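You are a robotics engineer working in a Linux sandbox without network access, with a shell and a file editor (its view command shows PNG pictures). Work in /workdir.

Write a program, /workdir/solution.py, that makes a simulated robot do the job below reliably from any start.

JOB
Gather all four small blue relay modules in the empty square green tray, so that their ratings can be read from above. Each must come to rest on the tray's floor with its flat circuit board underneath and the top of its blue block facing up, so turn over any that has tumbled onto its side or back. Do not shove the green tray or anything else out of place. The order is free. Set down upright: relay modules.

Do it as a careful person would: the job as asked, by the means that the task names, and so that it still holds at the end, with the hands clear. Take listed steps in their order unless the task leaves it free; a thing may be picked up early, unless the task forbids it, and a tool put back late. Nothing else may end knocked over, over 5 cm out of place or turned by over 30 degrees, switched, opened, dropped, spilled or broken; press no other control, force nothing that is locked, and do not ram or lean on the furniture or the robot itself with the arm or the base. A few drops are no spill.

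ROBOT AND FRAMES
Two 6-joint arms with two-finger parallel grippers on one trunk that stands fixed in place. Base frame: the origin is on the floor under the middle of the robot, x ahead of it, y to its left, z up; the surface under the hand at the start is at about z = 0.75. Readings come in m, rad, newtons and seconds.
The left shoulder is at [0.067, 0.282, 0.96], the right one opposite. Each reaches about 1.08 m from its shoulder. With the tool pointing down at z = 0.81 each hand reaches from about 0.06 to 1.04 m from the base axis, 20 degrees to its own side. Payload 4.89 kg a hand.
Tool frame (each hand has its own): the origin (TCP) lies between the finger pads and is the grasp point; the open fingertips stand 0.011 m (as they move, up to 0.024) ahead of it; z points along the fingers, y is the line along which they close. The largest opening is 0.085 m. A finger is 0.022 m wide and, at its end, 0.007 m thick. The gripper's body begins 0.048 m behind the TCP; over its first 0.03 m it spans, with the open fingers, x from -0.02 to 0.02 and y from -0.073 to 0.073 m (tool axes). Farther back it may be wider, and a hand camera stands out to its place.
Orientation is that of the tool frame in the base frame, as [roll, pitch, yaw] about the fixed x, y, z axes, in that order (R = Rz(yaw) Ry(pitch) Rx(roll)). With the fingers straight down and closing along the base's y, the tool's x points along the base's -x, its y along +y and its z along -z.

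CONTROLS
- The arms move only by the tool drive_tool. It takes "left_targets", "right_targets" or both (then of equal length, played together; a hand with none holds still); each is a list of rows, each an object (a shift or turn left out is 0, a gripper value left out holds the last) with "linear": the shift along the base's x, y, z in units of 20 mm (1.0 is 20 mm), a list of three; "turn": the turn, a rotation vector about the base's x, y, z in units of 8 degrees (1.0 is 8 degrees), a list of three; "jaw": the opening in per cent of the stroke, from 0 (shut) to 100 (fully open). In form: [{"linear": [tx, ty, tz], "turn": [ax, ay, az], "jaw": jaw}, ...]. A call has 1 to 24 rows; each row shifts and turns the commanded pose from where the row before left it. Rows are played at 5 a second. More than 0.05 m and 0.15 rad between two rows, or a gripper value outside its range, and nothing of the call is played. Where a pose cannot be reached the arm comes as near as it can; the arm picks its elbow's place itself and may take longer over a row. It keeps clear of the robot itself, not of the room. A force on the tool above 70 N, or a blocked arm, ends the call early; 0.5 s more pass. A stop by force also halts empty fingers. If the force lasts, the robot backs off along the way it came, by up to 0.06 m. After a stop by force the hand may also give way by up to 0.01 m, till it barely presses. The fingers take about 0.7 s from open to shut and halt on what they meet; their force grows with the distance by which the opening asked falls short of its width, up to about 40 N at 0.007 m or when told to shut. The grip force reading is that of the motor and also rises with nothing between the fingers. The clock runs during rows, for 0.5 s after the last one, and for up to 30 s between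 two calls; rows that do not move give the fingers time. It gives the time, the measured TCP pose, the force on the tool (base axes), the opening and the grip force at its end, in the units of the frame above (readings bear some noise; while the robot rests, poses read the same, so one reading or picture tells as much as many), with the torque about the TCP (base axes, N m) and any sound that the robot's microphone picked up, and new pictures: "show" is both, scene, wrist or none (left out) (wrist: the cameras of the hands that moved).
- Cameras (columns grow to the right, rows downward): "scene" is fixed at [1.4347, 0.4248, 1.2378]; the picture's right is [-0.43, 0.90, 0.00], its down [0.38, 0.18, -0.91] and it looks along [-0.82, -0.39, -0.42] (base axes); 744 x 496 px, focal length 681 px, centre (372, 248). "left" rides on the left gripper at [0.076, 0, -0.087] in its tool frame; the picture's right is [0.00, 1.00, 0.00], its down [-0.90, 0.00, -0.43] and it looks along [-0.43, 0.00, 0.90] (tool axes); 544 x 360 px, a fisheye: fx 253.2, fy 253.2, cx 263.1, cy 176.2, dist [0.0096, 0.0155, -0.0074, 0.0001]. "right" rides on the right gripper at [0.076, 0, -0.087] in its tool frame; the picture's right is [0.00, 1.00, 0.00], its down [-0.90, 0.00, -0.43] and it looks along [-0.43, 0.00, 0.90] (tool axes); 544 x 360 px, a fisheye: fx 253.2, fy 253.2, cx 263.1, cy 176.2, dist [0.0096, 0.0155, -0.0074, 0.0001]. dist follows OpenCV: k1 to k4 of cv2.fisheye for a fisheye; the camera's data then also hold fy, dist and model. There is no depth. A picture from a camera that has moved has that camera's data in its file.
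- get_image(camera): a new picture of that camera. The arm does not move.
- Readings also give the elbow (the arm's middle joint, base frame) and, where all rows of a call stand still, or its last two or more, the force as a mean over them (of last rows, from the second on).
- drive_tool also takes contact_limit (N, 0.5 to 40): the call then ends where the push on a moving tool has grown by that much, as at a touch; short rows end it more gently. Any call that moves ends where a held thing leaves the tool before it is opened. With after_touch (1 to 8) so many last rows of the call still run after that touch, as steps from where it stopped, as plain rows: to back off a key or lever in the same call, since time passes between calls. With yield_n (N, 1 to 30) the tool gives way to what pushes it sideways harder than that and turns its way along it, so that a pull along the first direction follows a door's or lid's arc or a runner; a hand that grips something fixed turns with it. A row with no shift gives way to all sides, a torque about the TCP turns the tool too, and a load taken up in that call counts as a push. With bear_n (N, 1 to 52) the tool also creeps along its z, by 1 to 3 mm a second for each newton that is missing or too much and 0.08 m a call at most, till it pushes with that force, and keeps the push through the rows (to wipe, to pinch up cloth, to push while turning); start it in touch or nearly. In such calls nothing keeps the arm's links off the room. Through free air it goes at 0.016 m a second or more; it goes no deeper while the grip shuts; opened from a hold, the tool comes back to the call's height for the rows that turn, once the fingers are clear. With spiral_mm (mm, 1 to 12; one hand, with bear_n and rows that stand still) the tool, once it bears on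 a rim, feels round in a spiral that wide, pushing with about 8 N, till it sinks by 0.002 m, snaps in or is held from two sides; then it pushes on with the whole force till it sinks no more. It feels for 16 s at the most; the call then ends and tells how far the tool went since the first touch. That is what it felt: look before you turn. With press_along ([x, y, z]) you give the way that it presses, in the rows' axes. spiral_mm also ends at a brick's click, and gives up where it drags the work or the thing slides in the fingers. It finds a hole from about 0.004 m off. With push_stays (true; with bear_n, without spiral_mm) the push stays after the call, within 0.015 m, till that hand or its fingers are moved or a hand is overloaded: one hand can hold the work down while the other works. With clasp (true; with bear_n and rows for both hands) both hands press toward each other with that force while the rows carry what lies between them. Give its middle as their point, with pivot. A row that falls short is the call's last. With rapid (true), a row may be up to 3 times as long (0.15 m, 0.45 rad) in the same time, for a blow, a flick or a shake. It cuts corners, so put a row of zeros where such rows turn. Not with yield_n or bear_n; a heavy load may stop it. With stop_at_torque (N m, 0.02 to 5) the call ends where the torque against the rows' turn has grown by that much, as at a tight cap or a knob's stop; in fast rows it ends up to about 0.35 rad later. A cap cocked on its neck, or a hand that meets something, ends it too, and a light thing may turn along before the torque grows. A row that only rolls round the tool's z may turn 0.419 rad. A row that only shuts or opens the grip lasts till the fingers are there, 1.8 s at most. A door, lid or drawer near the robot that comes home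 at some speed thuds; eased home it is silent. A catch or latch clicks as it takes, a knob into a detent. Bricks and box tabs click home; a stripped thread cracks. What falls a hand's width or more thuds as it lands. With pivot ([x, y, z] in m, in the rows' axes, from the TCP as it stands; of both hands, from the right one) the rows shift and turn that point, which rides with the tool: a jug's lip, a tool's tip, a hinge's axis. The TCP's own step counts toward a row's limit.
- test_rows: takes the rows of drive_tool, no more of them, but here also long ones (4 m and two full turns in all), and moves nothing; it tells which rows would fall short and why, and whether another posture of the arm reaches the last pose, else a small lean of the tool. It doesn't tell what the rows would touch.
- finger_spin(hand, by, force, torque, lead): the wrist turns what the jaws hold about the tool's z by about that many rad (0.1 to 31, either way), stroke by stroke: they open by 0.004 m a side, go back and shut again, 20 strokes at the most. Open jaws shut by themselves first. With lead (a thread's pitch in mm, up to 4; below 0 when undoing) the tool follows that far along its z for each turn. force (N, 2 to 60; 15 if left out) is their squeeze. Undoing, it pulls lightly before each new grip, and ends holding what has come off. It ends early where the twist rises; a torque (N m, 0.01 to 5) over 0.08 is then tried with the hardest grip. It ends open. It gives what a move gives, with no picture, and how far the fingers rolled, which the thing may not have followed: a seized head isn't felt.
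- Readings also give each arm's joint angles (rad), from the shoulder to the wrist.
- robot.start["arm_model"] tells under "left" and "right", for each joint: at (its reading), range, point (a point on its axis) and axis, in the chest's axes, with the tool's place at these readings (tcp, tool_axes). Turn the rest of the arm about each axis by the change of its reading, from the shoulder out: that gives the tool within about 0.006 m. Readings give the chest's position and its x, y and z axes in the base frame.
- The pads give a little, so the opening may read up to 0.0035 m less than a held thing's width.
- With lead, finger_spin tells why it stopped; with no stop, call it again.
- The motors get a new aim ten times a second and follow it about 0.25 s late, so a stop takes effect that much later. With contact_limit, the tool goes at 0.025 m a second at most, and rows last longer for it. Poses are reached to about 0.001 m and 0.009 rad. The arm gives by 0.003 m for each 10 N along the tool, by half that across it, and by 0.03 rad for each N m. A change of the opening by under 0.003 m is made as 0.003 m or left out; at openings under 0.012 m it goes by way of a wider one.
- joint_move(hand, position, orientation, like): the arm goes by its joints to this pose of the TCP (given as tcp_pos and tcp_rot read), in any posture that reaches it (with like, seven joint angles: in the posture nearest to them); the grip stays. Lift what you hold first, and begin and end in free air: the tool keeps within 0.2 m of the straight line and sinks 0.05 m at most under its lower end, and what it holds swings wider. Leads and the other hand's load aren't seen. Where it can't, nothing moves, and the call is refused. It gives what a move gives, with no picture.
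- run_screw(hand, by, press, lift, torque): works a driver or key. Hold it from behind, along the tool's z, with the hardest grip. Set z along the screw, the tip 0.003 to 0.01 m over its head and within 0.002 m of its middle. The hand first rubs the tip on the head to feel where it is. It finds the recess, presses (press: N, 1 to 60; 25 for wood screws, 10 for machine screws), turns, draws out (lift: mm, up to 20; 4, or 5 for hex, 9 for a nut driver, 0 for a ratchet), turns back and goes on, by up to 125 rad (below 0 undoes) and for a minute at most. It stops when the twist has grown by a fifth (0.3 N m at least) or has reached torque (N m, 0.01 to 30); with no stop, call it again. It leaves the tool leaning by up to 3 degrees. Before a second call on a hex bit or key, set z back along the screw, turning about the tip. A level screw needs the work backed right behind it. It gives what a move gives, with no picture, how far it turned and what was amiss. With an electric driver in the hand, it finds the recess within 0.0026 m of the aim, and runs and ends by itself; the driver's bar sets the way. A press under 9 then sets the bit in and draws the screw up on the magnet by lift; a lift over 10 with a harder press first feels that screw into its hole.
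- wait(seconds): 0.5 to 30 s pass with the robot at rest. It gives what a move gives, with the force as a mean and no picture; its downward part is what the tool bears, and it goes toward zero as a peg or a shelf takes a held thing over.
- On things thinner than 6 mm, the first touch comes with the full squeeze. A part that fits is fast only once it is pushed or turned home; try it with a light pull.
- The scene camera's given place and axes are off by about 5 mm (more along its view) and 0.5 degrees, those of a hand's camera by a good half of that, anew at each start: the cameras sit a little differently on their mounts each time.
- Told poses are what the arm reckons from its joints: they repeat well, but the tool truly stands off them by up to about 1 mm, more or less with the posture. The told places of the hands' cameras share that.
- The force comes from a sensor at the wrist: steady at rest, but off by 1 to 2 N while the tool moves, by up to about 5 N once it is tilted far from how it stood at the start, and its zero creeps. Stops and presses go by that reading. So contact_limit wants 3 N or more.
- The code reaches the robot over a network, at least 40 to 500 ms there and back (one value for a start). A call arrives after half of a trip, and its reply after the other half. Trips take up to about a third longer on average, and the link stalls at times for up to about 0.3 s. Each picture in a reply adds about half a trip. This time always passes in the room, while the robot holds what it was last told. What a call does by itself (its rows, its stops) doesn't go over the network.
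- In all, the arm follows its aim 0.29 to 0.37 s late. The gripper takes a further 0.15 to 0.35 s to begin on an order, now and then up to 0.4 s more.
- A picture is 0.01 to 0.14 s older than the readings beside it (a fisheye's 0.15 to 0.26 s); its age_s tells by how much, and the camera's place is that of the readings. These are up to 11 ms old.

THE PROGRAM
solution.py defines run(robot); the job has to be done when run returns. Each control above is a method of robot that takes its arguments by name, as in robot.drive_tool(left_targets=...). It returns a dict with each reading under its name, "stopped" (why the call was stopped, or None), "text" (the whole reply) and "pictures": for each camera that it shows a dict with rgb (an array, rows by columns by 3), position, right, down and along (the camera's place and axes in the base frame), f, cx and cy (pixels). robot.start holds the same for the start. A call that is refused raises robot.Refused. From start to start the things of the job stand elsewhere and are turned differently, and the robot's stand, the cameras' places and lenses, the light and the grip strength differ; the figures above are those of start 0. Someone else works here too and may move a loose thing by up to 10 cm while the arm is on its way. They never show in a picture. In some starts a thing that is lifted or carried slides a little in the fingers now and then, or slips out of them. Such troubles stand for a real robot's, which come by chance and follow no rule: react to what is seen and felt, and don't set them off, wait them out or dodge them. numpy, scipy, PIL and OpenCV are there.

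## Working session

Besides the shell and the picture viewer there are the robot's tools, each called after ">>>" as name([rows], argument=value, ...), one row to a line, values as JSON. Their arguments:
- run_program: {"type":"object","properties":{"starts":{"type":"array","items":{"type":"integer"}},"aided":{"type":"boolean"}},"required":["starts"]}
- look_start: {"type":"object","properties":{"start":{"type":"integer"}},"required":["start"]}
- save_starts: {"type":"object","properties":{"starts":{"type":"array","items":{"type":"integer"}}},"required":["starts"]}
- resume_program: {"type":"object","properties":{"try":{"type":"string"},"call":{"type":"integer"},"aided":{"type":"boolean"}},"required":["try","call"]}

Start 0 reads:
time_s: 0.0
left_tcp_pos: [0.6376, 0.3164, 1.0247]
left_tcp_rot: [3.141, 0.0, -3.142]
left_contact_force: [0.0, 0.0, 0.0]
left_moment: [0.0, 0.0, 0.0]
left_gripper_width: 0.0853
left_gripper_force: 0.2
left_joint angles: [-0.052, 0.225, 0.0, 1.623, 1.848, 1.571, -0.052]
left_elbow: [0.1551, 0.418, 1.3742]
right_tcp_pos: [0.6801, -0.2541, 1.0513]
right_tcp_rot: [-3.142, 0.0, -3.141]
right_contact_force: [0.0, 0.0, 0.0]
right_moment: [0.0, 0.0, 0.0]
right_gripper_width: 0.0853
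right_gripper_force: 0.0
right_joint angles: [0.051, 0.34, 0.0, 1.405, 1.744, 1.571, 0.051]
right_elbow: [0.201, -0.4058, 1.3611]
chest position: [0.0, 0.0002, 0.9599]
chest axes: [[1.0, 0.0002, 0.0], [-0.0002, 1.0, 0.0], [0.0, 0.0, 1.0]]
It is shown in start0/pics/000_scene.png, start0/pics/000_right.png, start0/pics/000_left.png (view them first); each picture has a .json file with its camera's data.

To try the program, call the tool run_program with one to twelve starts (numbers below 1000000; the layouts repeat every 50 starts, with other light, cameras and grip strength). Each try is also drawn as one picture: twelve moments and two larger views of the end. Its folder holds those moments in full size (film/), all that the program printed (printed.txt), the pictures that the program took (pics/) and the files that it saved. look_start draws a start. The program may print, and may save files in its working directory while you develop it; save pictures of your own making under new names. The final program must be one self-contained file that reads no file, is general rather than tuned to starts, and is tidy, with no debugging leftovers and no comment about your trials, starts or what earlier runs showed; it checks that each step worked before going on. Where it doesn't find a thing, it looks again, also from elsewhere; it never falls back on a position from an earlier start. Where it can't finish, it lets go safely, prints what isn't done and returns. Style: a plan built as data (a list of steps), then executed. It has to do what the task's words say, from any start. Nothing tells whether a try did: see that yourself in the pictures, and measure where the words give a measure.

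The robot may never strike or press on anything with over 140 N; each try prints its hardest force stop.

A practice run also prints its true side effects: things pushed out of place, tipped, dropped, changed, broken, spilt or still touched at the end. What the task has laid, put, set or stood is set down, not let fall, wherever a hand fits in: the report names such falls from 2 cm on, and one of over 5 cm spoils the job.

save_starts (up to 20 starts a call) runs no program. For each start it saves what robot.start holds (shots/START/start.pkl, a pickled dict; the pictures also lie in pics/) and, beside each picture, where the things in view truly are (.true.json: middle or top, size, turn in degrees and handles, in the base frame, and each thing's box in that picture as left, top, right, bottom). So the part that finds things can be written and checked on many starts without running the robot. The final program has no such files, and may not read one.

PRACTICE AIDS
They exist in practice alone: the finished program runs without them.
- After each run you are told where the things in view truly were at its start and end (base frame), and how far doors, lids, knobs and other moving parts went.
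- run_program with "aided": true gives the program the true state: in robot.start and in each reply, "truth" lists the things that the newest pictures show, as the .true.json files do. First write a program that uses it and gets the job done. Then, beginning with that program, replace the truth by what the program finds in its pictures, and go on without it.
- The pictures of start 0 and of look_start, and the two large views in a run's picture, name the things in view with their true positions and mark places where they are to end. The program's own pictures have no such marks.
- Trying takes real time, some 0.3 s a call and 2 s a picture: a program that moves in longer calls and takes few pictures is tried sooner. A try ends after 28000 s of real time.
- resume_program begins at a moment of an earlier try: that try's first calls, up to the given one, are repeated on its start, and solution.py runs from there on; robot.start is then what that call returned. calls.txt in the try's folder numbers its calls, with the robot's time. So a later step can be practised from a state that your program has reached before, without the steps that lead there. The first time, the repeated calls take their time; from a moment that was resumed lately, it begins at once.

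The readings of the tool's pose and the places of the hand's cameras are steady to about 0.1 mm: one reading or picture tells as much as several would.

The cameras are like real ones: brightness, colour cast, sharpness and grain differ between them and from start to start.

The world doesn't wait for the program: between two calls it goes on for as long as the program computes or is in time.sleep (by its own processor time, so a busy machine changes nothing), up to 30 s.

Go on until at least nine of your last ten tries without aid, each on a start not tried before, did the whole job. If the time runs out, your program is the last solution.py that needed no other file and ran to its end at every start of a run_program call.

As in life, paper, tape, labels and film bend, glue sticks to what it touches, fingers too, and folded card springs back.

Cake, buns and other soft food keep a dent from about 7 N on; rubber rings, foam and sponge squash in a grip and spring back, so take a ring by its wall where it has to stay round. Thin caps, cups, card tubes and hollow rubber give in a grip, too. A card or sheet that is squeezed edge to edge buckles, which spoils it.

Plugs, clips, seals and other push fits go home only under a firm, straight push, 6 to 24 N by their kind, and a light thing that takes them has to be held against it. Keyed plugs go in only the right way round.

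```bash
cd /workdir; ls -laR . | head -50; cat start0/pics/*.json; nproc; python3 -c "import cv2, scipy, numpy; print(cv2.__version__, scipy.__version__, numpy.__version__)"; python3 --version; pip list 2>/dev/null
```

```text
.:
total 16
drwxr-xr-x  4 agent agent 4096 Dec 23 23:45 .
drwxr-xr-x 22 root  root  4096 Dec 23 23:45 ..
drwxr-xr-x  2 agent agent 4096 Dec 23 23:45 pics
drwxr-xr-x  3 agent agent 4096 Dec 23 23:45 start0

./pics:
total 8
drwxr-xr-x 2 agent agent 4096 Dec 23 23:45 .
drwxr-xr-x 4 agent agent 4096 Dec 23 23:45 ..

./start0:
total 12
drwxr-xr-x 3 agent agent 4096 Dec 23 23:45 .
drwxr-xr-x 4 agent agent 4096 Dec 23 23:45 ..
drwxr-xr-x 2 agent agent 4096 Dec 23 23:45 pics

./start0/pics:
total 1228
drwxr-xr-x 2 agent agent   4096 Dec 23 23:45 .
drwxr-xr-x 3 agent agent   4096 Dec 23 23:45 ..
-rw-r--r-- 1 agent agent    271 Jan  1  1970 000_left.json
-rw-r--r-- 1 agent agent 300507 Jan  1  1970 000_left.png
-rw-r--r-- 1 agent agent    269 Jan  1  1970 000_right.json
-rw-r--r-- 1 agent agent 334625 Jan  1  1970 000_right.png
-rw-r--r-- 1 agent agent    198 Jan  1  1970 000_scene.json
-rw-r--r-- 1 agent agent 594862 Jan  1  1970 000_scene.png
{"position": [0.5623, 0.3166, 1.112], "right": [0.0006, 1.0, -0.0014], "down": [0.9025, 0.0001, 0.4307], "along": [0.4307, -0.0015, -0.9025], "f": 253.2, "cx": 263.1, "cy": 176.2, "fy": 253.2, "dist": [0.0096, 0.0155, -0.0074, 0.0001], "model": "fisheye", "age_s": 0.182}{"position": [0.6046, -0.2542, 1.1381], "right": [0.0004, 1.0, -0.0008], "down": [0.9019, -0.0, 0.4317], "along": [0.4317, -0.0009, -0.902], "f": 253.2, "cx": 263.1, "cy": 176.2, "fy": 253.2, "dist": [0.0096, 0.0155, -0.0074, 0.0001], "model": "fisheye", "age_s": 0.25}{"position": [1.4347, 0.4248, 1.2378], "right": [-0.4312, 0.9023, 0.0], "down": [0.3778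, 0.1806, -0.9081], "along": [-0.8193, -0.3916, -0.4187], "f": 681.4, "cx": 372.0, "cy": 248.0, "age_s": 0.096}2
4.12.0 1.16.1 2.3.5
Python 3.13.15
```

View /workdir/start0/pics/000_scene.png

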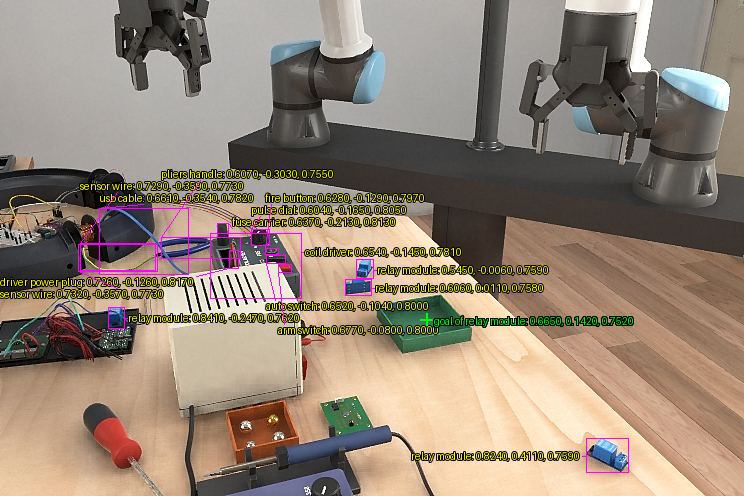

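View /workdir/start0/pics/000_right.png

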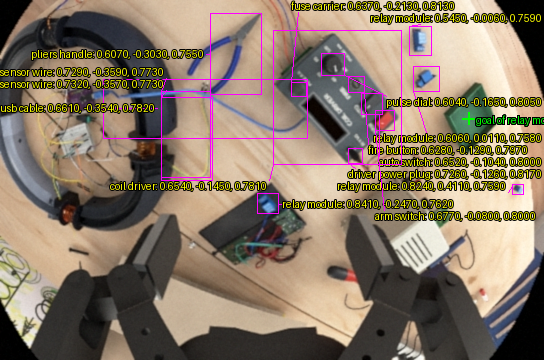

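View /workdir/start0/pics/000_left.png

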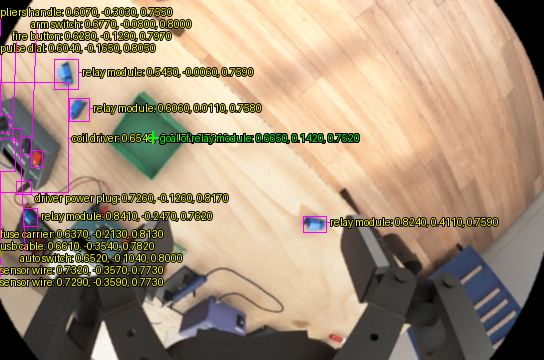

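>>> save_starts(starts=[0,1,2,3,4,5,6,7,8,9,10,11,12,13,14,15,16,17,18,19])

```text
shots/0: start.pkl, pics/000_scene.true.json, pics/000_right.true.json, pics/000_left.true.json
shots/1: start.pkl, pics/000_scene.true.json, pics/000_right.true.json, pics/000_left.true.json
shots/2: start.pkl, pics/000_scene.true.json, pics/000_right.true.json, pics/000_left.true.json
shots/3: start.pkl, pics/000_scene.true.json, pics/000_right.true.json, pics/000_left.true.json
shots/4: start.pkl, pics/000_scene.true.json, pics/000_right.true.json, pics/000_left.true.json
shots/5: start.pkl, pics/000_scene.true.json, pics/000_right.true.json, pics/000_left.true.json
shots/6: start.pkl, pics/000_scene.true.json, pics/000_right.true.json, pics/000_left.true.json
shots/7: start.pkl, pics/000_scene.true.json, pics/000_right.true.json, pics/000_left.true.json
shots/8: start.pkl, pics/000_scene.true.json, pics/000_right.true.json, pics/000_left.true.json
shots/9: start.pkl, pics/000_scene.true.json, pics/000_right.true.json, pics/000_left.true.json
shots/10: start.pkl, pics/000_scene.true.json, pics/000_right.true.json, pics/000_left.true.json
shots/11: start.pkl, pics/000_scene.true.json, pics/000_right.true.json, pics/000_left.true.json
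shots/12: start.pkl, pics/000_scene.true.json, pics/000_right.true.json, pics/000_left.true.json
shots/13: start.pkl, pics/000_scene.true.json, pics/000_right.true.json, pics/000_left.true.json
shots/14: start.pkl, pics/000_scene.true.json, pics/000_right.true.json, pics/000_left.true.json
shots/15: start.pkl, pics/000_scene.true.json, pics/000_right.true.json, pics/000_left.true.json
shots/16: start.pkl, pics/000_scene.true.json, pics/000_right.true.json, pics/000_left.true.json
shots/17: start.pkl, pics/000_scene.true.json, pics/000_right.true.json, pics/000_left.true.json
shots/18: start.pkl, pics/000_scene.true.json, pics/000_right.true.json, pics/000_left.true.json
shots/19: start.pkl, pics/000_scene.true.json, pics/000_right.true.json, pics/000_left.true.json
```

```bash
cd /workdir; ls -la shots/0 shots/0/pics; cat shots/0/pics/000_scene.true.json; echo; python3 -c "
import pickle
d=pickle.load(open('shots/0/start.pkl','rb'))
for k,v in d.items():
    if k=='pictures':
        for c,p in v.items(): print(c,{a:(b if a!='rgb' else b.shape) for a,b in p.items()})
    else: print(k,':',v)
"
```

```text
shots/0:
total 2248
drwxr-xr-x  3 agent agent    4096 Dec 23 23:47 .
drwxr-xr-x 22 agent agent    4096 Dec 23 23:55 ..
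drwxr-xr-x  2 agent agent    4096 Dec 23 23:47 pics
-rw-r--r--  1 agent agent 2286991 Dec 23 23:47 start.pkl

shots/0/pics:
total 1192
drwxr-xr-x 2 agent agent   4096 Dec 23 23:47 .
drwxr-xr-x 3 agent agent   4096 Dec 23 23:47 ..
-rw-r--r-- 1 agent agent    271 Jan  1  1970 000_left.json
-rw-r--r-- 1 agent agent 284100 Jan  1  1970 000_left.png
-rw-r--r-- 1 agent agent   3088 Jan  1  1970 000_left.true.json
-rw-r--r-- 1 agent agent    269 Jan  1  1970 000_right.json
-rw-r--r-- 1 agent agent 315646 Jan  1  1970 000_right.png
-rw-r--r-- 1 agent agent   3099 Jan  1  1970 000_right.true.json
-rw-r--r-- 1 agent agent    198 Jan  1  1970 000_scene.json
-rw-r--r-- 1 agent agent 580381 Jan  1  1970 000_scene.png
-rw-r--r-- 1 agent agent   3113 Jan  1  1970 000_scene.true.json
{"time_s": 0.0, "things": [{"name": "relay module", "centre": [0.841, -0.247, 0.762], "size": [0.017, 0.039, 0.018], "yaw": -51.0, "tilt": 0, "foot_top_z": [0.753, 0.771], "box": [108, 307, 124, 328]}, {"name": "pin tray", "top": [0.665, 0.142, 0.752], "size": [0.094, 0.094], "yaw": -135.0}, {"name": "relay module", "centre": [0.606, 0.011, 0.758], "size": [0.017, 0.039, 0.018], "yaw": -139.0, "tilt": 94, "foot_top_z": [0.749, 0.768], "box": [345, 279, 371, 295]}, {"name": "relay module", "centre": [0.824, 0.411, 0.759], "size": [0.017, 0.039, 0.018], "yaw": 163.0, "tilt": 0, "foot_top_z": [0.75, 0.768], "box": [586, 438, 628, 472]}, {"name": "relay module", "centre": [0.545, -0.006, 0.759], "size": [0.017, 0.039, 0.018], "yaw": 100.0, "tilt": 0, "foot_top_z": [0.75, 0.768], "box": [356, 259, 373, 278]}, {"name": "fuse carrier", "centre": [0.637, -0.213, 0.813], "size": [0.017, 0.017, 0.032], "yaw": -135.0, "tilt": 0, "foot_top_z": [0.797, 0.829], "box": [217, 223, 228, 237]}, {"name": "driver power plug",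 "centre": [0.726, -0.126, 0.817], "size": [0.012, 0.012, 0.041], "yaw": -135.0, "tilt": 0, "foot_top_z": [0.797, 0.838], "box": [229, 250, 238, 268]}, {"name": "pulse dial", "centre": [0.604, -0.165, 0.805], "handles": [[0.604, -0.165, 0.808]], "moves": "turns", "axis": [0.0, 0.0, -1.0], "pivot": [0.604, -0.165, 0.796], "now": -60.0, "shut_open": [-120.0, 120.0], "box": [251, 229, 269, 245]}, {"name": "usb cable", "centre": [0.661, -0.354, 0.782], "corners": [[0.632, -0.513, 0.759], [0.704, -0.213, 0.766], [0.684, -0.189, 0.765], [0.632, -0.513, 0.759]], "top_z": 0.816, "box": [99, 208, 188, 274]}, {"name": "fire button", "centre": [0.628, -0.129, 0.797], "handles": [[0.628, -0.129, 0.798]], "moves": "slides", "axis": [0.0, 0.0, -1.0], "now": -0.0, "shut_open": [0.0, 0.002], "box": [265, 248, 278, 254]}, {"name": "auto switch", "centre": [0.652, -0.104, 0.8], "handles": [[0.658, -0.109, 0.805]], "moves": "turns", "axis": [-0.71, -0.71, 0.0], "pivot": [0.653, -0.104, 0.798], "now": 8.0, "shut_open": [8.0, -8.0], "box": [266, 255, 285, 263]}, {"name": "coil driver", "centre": [0.654, -0.145, 0.781], "size": [0.16, 0.11, 0.062], "yaw": -135.0, "tilt": 0, "foot_top_z": [0.75, 0.812], "box": [210, 233, 301, 298]}, {"name": "sensor wire", "centre": [0.732, -0.357, 0.773], "corners": [[0.746, -0.411, 0.798], [0.777, -0.353, 0.787], [0.65, -0.345, 0.751], [0.65, -0.345, 0.751]], "top_z": 0.798, "box": [78, 244, 157, 271]}, {"name": "sensor wire", "centre": [0.729, -0.359, 0.773], "corners": [[0.742, -0.411, 0.798], [0.773, -0.354, 0.787], [0.647, -0.35, 0.752], [0.647, -0.35, 0.752]], "top_z": 0.798, "box": [80, 243, 155, 270]}, {"name": "arm switch", "centre": [0.677, -0.08, 0.8], "handles": [[0.682, -0.085, 0.805]], "moves": "turns", "axis": [-0.71, -0.71, 0.0], "pivot": [0.677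, -0.08, 0.798], "now": 8.0, "shut_open": [8.0, -8.0], "box": [278, 264, 291, 272]}, {"name": "pliers handle", "centre": [0.607, -0.303, 0.755], "moves": "turns", "axis": [0.0, 0.0, 1.0], "pivot": [0.563, -0.287, 0.755], "now": 0.0, "shut_open": [0.0, 30.0], "box": [161, 237, 240, 258]}]}
stopped : None
text : time_s: 0.0
left_tcp_pos: [0.6376, 0.3164, 1.0247]
left_tcp_rot: [3.141, 0.0, -3.142]
left_contact_force: [0.0, 0.0, 0.0]
left_moment: [0.0, 0.0, 0.0]
left_gripper_width: 0.0853
left_gripper_force: 0.2
left_joint angles: [-0.052, 0.225, 0.0, 1.623, 1.848, 1.571, -0.052]
left_elbow: [0.1551, 0.418, 1.3742]
right_tcp_pos: [0.6801, -0.2541, 1.0513]
right_tcp_rot: [-3.142, 0.0, -3.141]
right_contact_force: [0.0, 0.0, 0.0]
right_moment: [0.0, 0.0, 0.0]
right_gripper_width: 0.0853
right_gripper_force: 0.0
right_joint angles: [0.051, 0.34, 0.0, 1.405, 1.744, 1.571, 0.051]
right_elbow: [0.201, -0.4058, 1.3611]
chest position: [0.0, 0.0002, 0.9599]
chest axes: [[1.0, 0.0002, 0.0], [-0.0002, 1.0, 0.0], [0.0, 0.0, 1.0]]
time_s : 0.0
left_tcp_pos : [0.6376, 0.3164, 1.0247]
left_tcp_rot : [3.141, 0.0, -3.142]
left_contact_force : [0.0, 0.0, 0.0]
left_moment : [0.0, 0.0, 0.0]
left_gripper_width : 0.0853
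left_gripper_force : 0.2
left_joint angles : [-0.052, 0.225, 0.0, 1.623, 1.848, 1.571, -0.052]
left_elbow : [0.1551, 0.418, 1.3742]
right_tcp_pos : [0.6801, -0.2541, 1.0513]
right_tcp_rot : [-3.142, 0.0, -3.141]
right_contact_force : [0.0, 0.0, 0.0]
right_moment : [0.0, 0.0, 0.0]
right_gripper_width : 0.0853
right_gripper_force : 0.0
right_joint angles : [0.051, 0.34, 0.0, 1.405, 1.744, 1.571, 0.051]
right_elbow : [0.201, -0.4058, 1.3611]
chest position : [0.0, 0.0002, 0.9599]
chest axes : [[1.0, 0.0002, 0.0], [-0.0002, 1.0, 0.0], [0.0, 0.0, 1.0]]
scene {'position': array([1.4347, 0.4248, 1.2378]), 'right': array([-0.4312,  0.9023,  0.    ]), 'down': array([ 0.3778,  0.1806, -0.9081]), 'along': array([-0.8193, -0.3916, -0.4187]), 'f': 681.4, 'cx': 372.0, 'cy': 248.0, 'age_s': 0.096, 'rgb': (496, 744, 3)}
right {'position': array([ 0.6046, -0.2542,  1.1381]), 'right': array([ 4.e-04,  1.e+00, -8.e-04]), 'down': array([ 0.9019, -0.    ,  0.4317]), 'along': array([ 4.317e-01, -9.000e-04, -9.020e-01]), 'f': 253.2, 'cx': 263.1, 'cy': 176.2, 'fy': 253.2, 'dist': array([ 0.0096,  0.0155, -0.0074,  0.0001]), 'model': 'fisheye', 'age_s': 0.25, 'rgb': (360, 544, 3)}
left {'position': array([0.5623, 0.3166, 1.112 ]), 'right': array([ 6.0e-04,  1.0e+00, -1.4e-03]), 'down': array([9.025e-01, 1.000e-04, 4.307e-01]), 'along': array([ 0.4307, -0.0015, -0.9025]), 'f': 253.2, 'cx': 263.1, 'cy': 176.2, 'fy': 253.2, 'dist': array([ 0.0096,  0.0155, -0.0074,  0.0001]), 'model': 'fisheye', 'age_s': 0.182, 'rgb': (360, 544, 3)}
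arm_model : {'left': {'at': [-0.05236, 0.22462, 0.0, 1.62351, 1.84761, 1.5708, -0.05219], 'range': [[-2.96706, 2.96706], [-1.65806, 1.95477], [0.0, 0.0], [0.03491, 2.86234], [-1.15192, 4.76475], [-2.96706, 2.96706], [-3.05433, 3.05433]], 'point': [[0.06, 0.42, 0.0], [0.0672, 0.2822, 0.0], [0.0672, 0.2822, 0.0], [0.1549, 0.418, 0.4143], [0.5314, 0.4377, 0.307], [0.5381, 0.3109, 0.307], [0.6379, 0.3161, 0.2069]], 'axis': [[0.0, 0.0, -1.0], [-0.0523, 0.9986, 0.0], [0.0, 0.0, 0.0], [-0.0523, 0.9986, 0.0], [0.0523, -0.9986, 0.0], [0.9986, 0.0523, -0.0005], [0.0005, 0.0001, 1.0]], 'slides': [False, False, False, False, False, False, False], 'tcp': [0.6378, 0.3161, 0.0649], 'tool_axes': [[-1.0, -0.0002, 0.0005], [-0.0002, 1.0, -0.0001], [-0.0005, -0.0001, -1.0]]}, 'right': {'at': [0.05096, 0.33947, 0.0, 1.40429, 1.74446, 1.57027, 0.05044], 'range': [[-2.96706, 2.96706], [-1.65806, 1.95477], [0.0, 0.0], [0.03491, 2.86234], [-1.15192, 4.76475], [-2.96706, 2.96706], [-3.05433, 3.05433]], 'point': [[0.06, -0.42, 0.0], [0.053, -0.2822, 0.0], [0.053, -0.2822, 0.0], [0.201, -0.4058, 0.4007], [0.5866, -0.3862, 0.3332], [0.5802, -0.2593, 0.3332], [0.6801, -0.2542, 0.2333]], 'axis': [[0.0, 0.0, 1.0], [-0.0509, 0.9987, 0.0], [0.0, 0.0, 0.0], [-0.0509, 0.9987, 0.0], [0.0509, -0.9987, 0.0], [-0.9987, -0.0509, -0.0006], [0.0006, 0.0005, -1.0]], 'slides': [False, False, False, False, False, False, False], 'tcp': [0.6802, -0.2541, 0.0913], 'tool_axes': [[-1.0, -0.0005, -0.0006], [-0.0005, 1.0, 0.0005], [0.0006, 0.0005, -1.0]]}}
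```

View /workdir/shots/0/pics/000_scene.png

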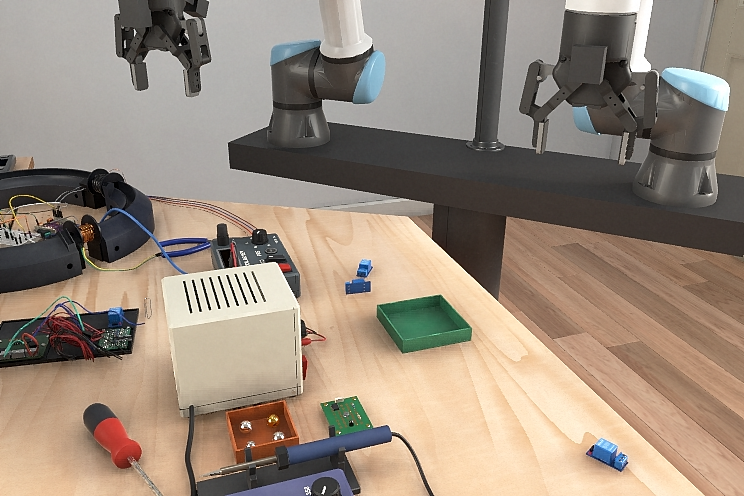

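```bash
cd /workdir; cat > tr.py <<'E'
import json,glob,sys,pickle,os
import numpy as np
def truth(s):
    out=[]
    for c in ['scene','left','right']:
        for t in json.load(open(f'shots/{s}/pics/000_{c}.true.json'))['things']:
            k=(t['name'],tuple(t.get('centre',t.get('top'))))
            if k not in [o[0] for o in out]: out.append((k,t))
    return [o[1] for o in out]
if __name__=='__main__':
  for s in sorted(int(x) for x in os.listdir('shots')):
    if len(sys.argv)>1 and s<int(sys.argv[1]): continue
    d=pickle.load(open(f'shots/{s}/start.pkl','rb'))
    print(s,'cam',d['scene']['position'],d['scene']['f'],d['scene']['rgb'].shape,'L',d['left_tcp_pos'],'R',d['right_tcp_pos'],d['left']['f'],d['left']['rgb'].shape, d['chest position'])
    for t in truth(s):
        if t['name'] in('relay module',): print('    ',t['centre'],t['size'],t['yaw'],t['tilt'],t['foot_top_z'])
        if t['name'] in('pin tray',): print('    TRAY',t)
        if t['name'] in('coil driver',): print('    coil',t['centre'],t['yaw'])
E
python3 tr.py
python3 -c "
from PIL import Image
for k in range(0,20,6):
    M=Image.new('RGB',(744*2,496*3))
    for i in range(6):
        if k+i<20: M.paste(Image.open(f'shots/{k+i}/pics/000_scene.png'),(744*(i%2),496*(i//2)))
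    M.save(f'pics/m{k}.png')
"
```

```text
Traceback (most recent call last):
  File "/workdir/tr.py", line 14, in <module>
    print(s,'cam',d['scene']['position'],d['scene']['f'],d['scene']['rgb'].shape,'L',d['left_tcp_pos'],'R',d['right_tcp_pos'],d['left']['f'],d['left']['rgb'].shape, d['chest position'])
                  ~^^^^^^^^^
KeyError: 'scene'
```

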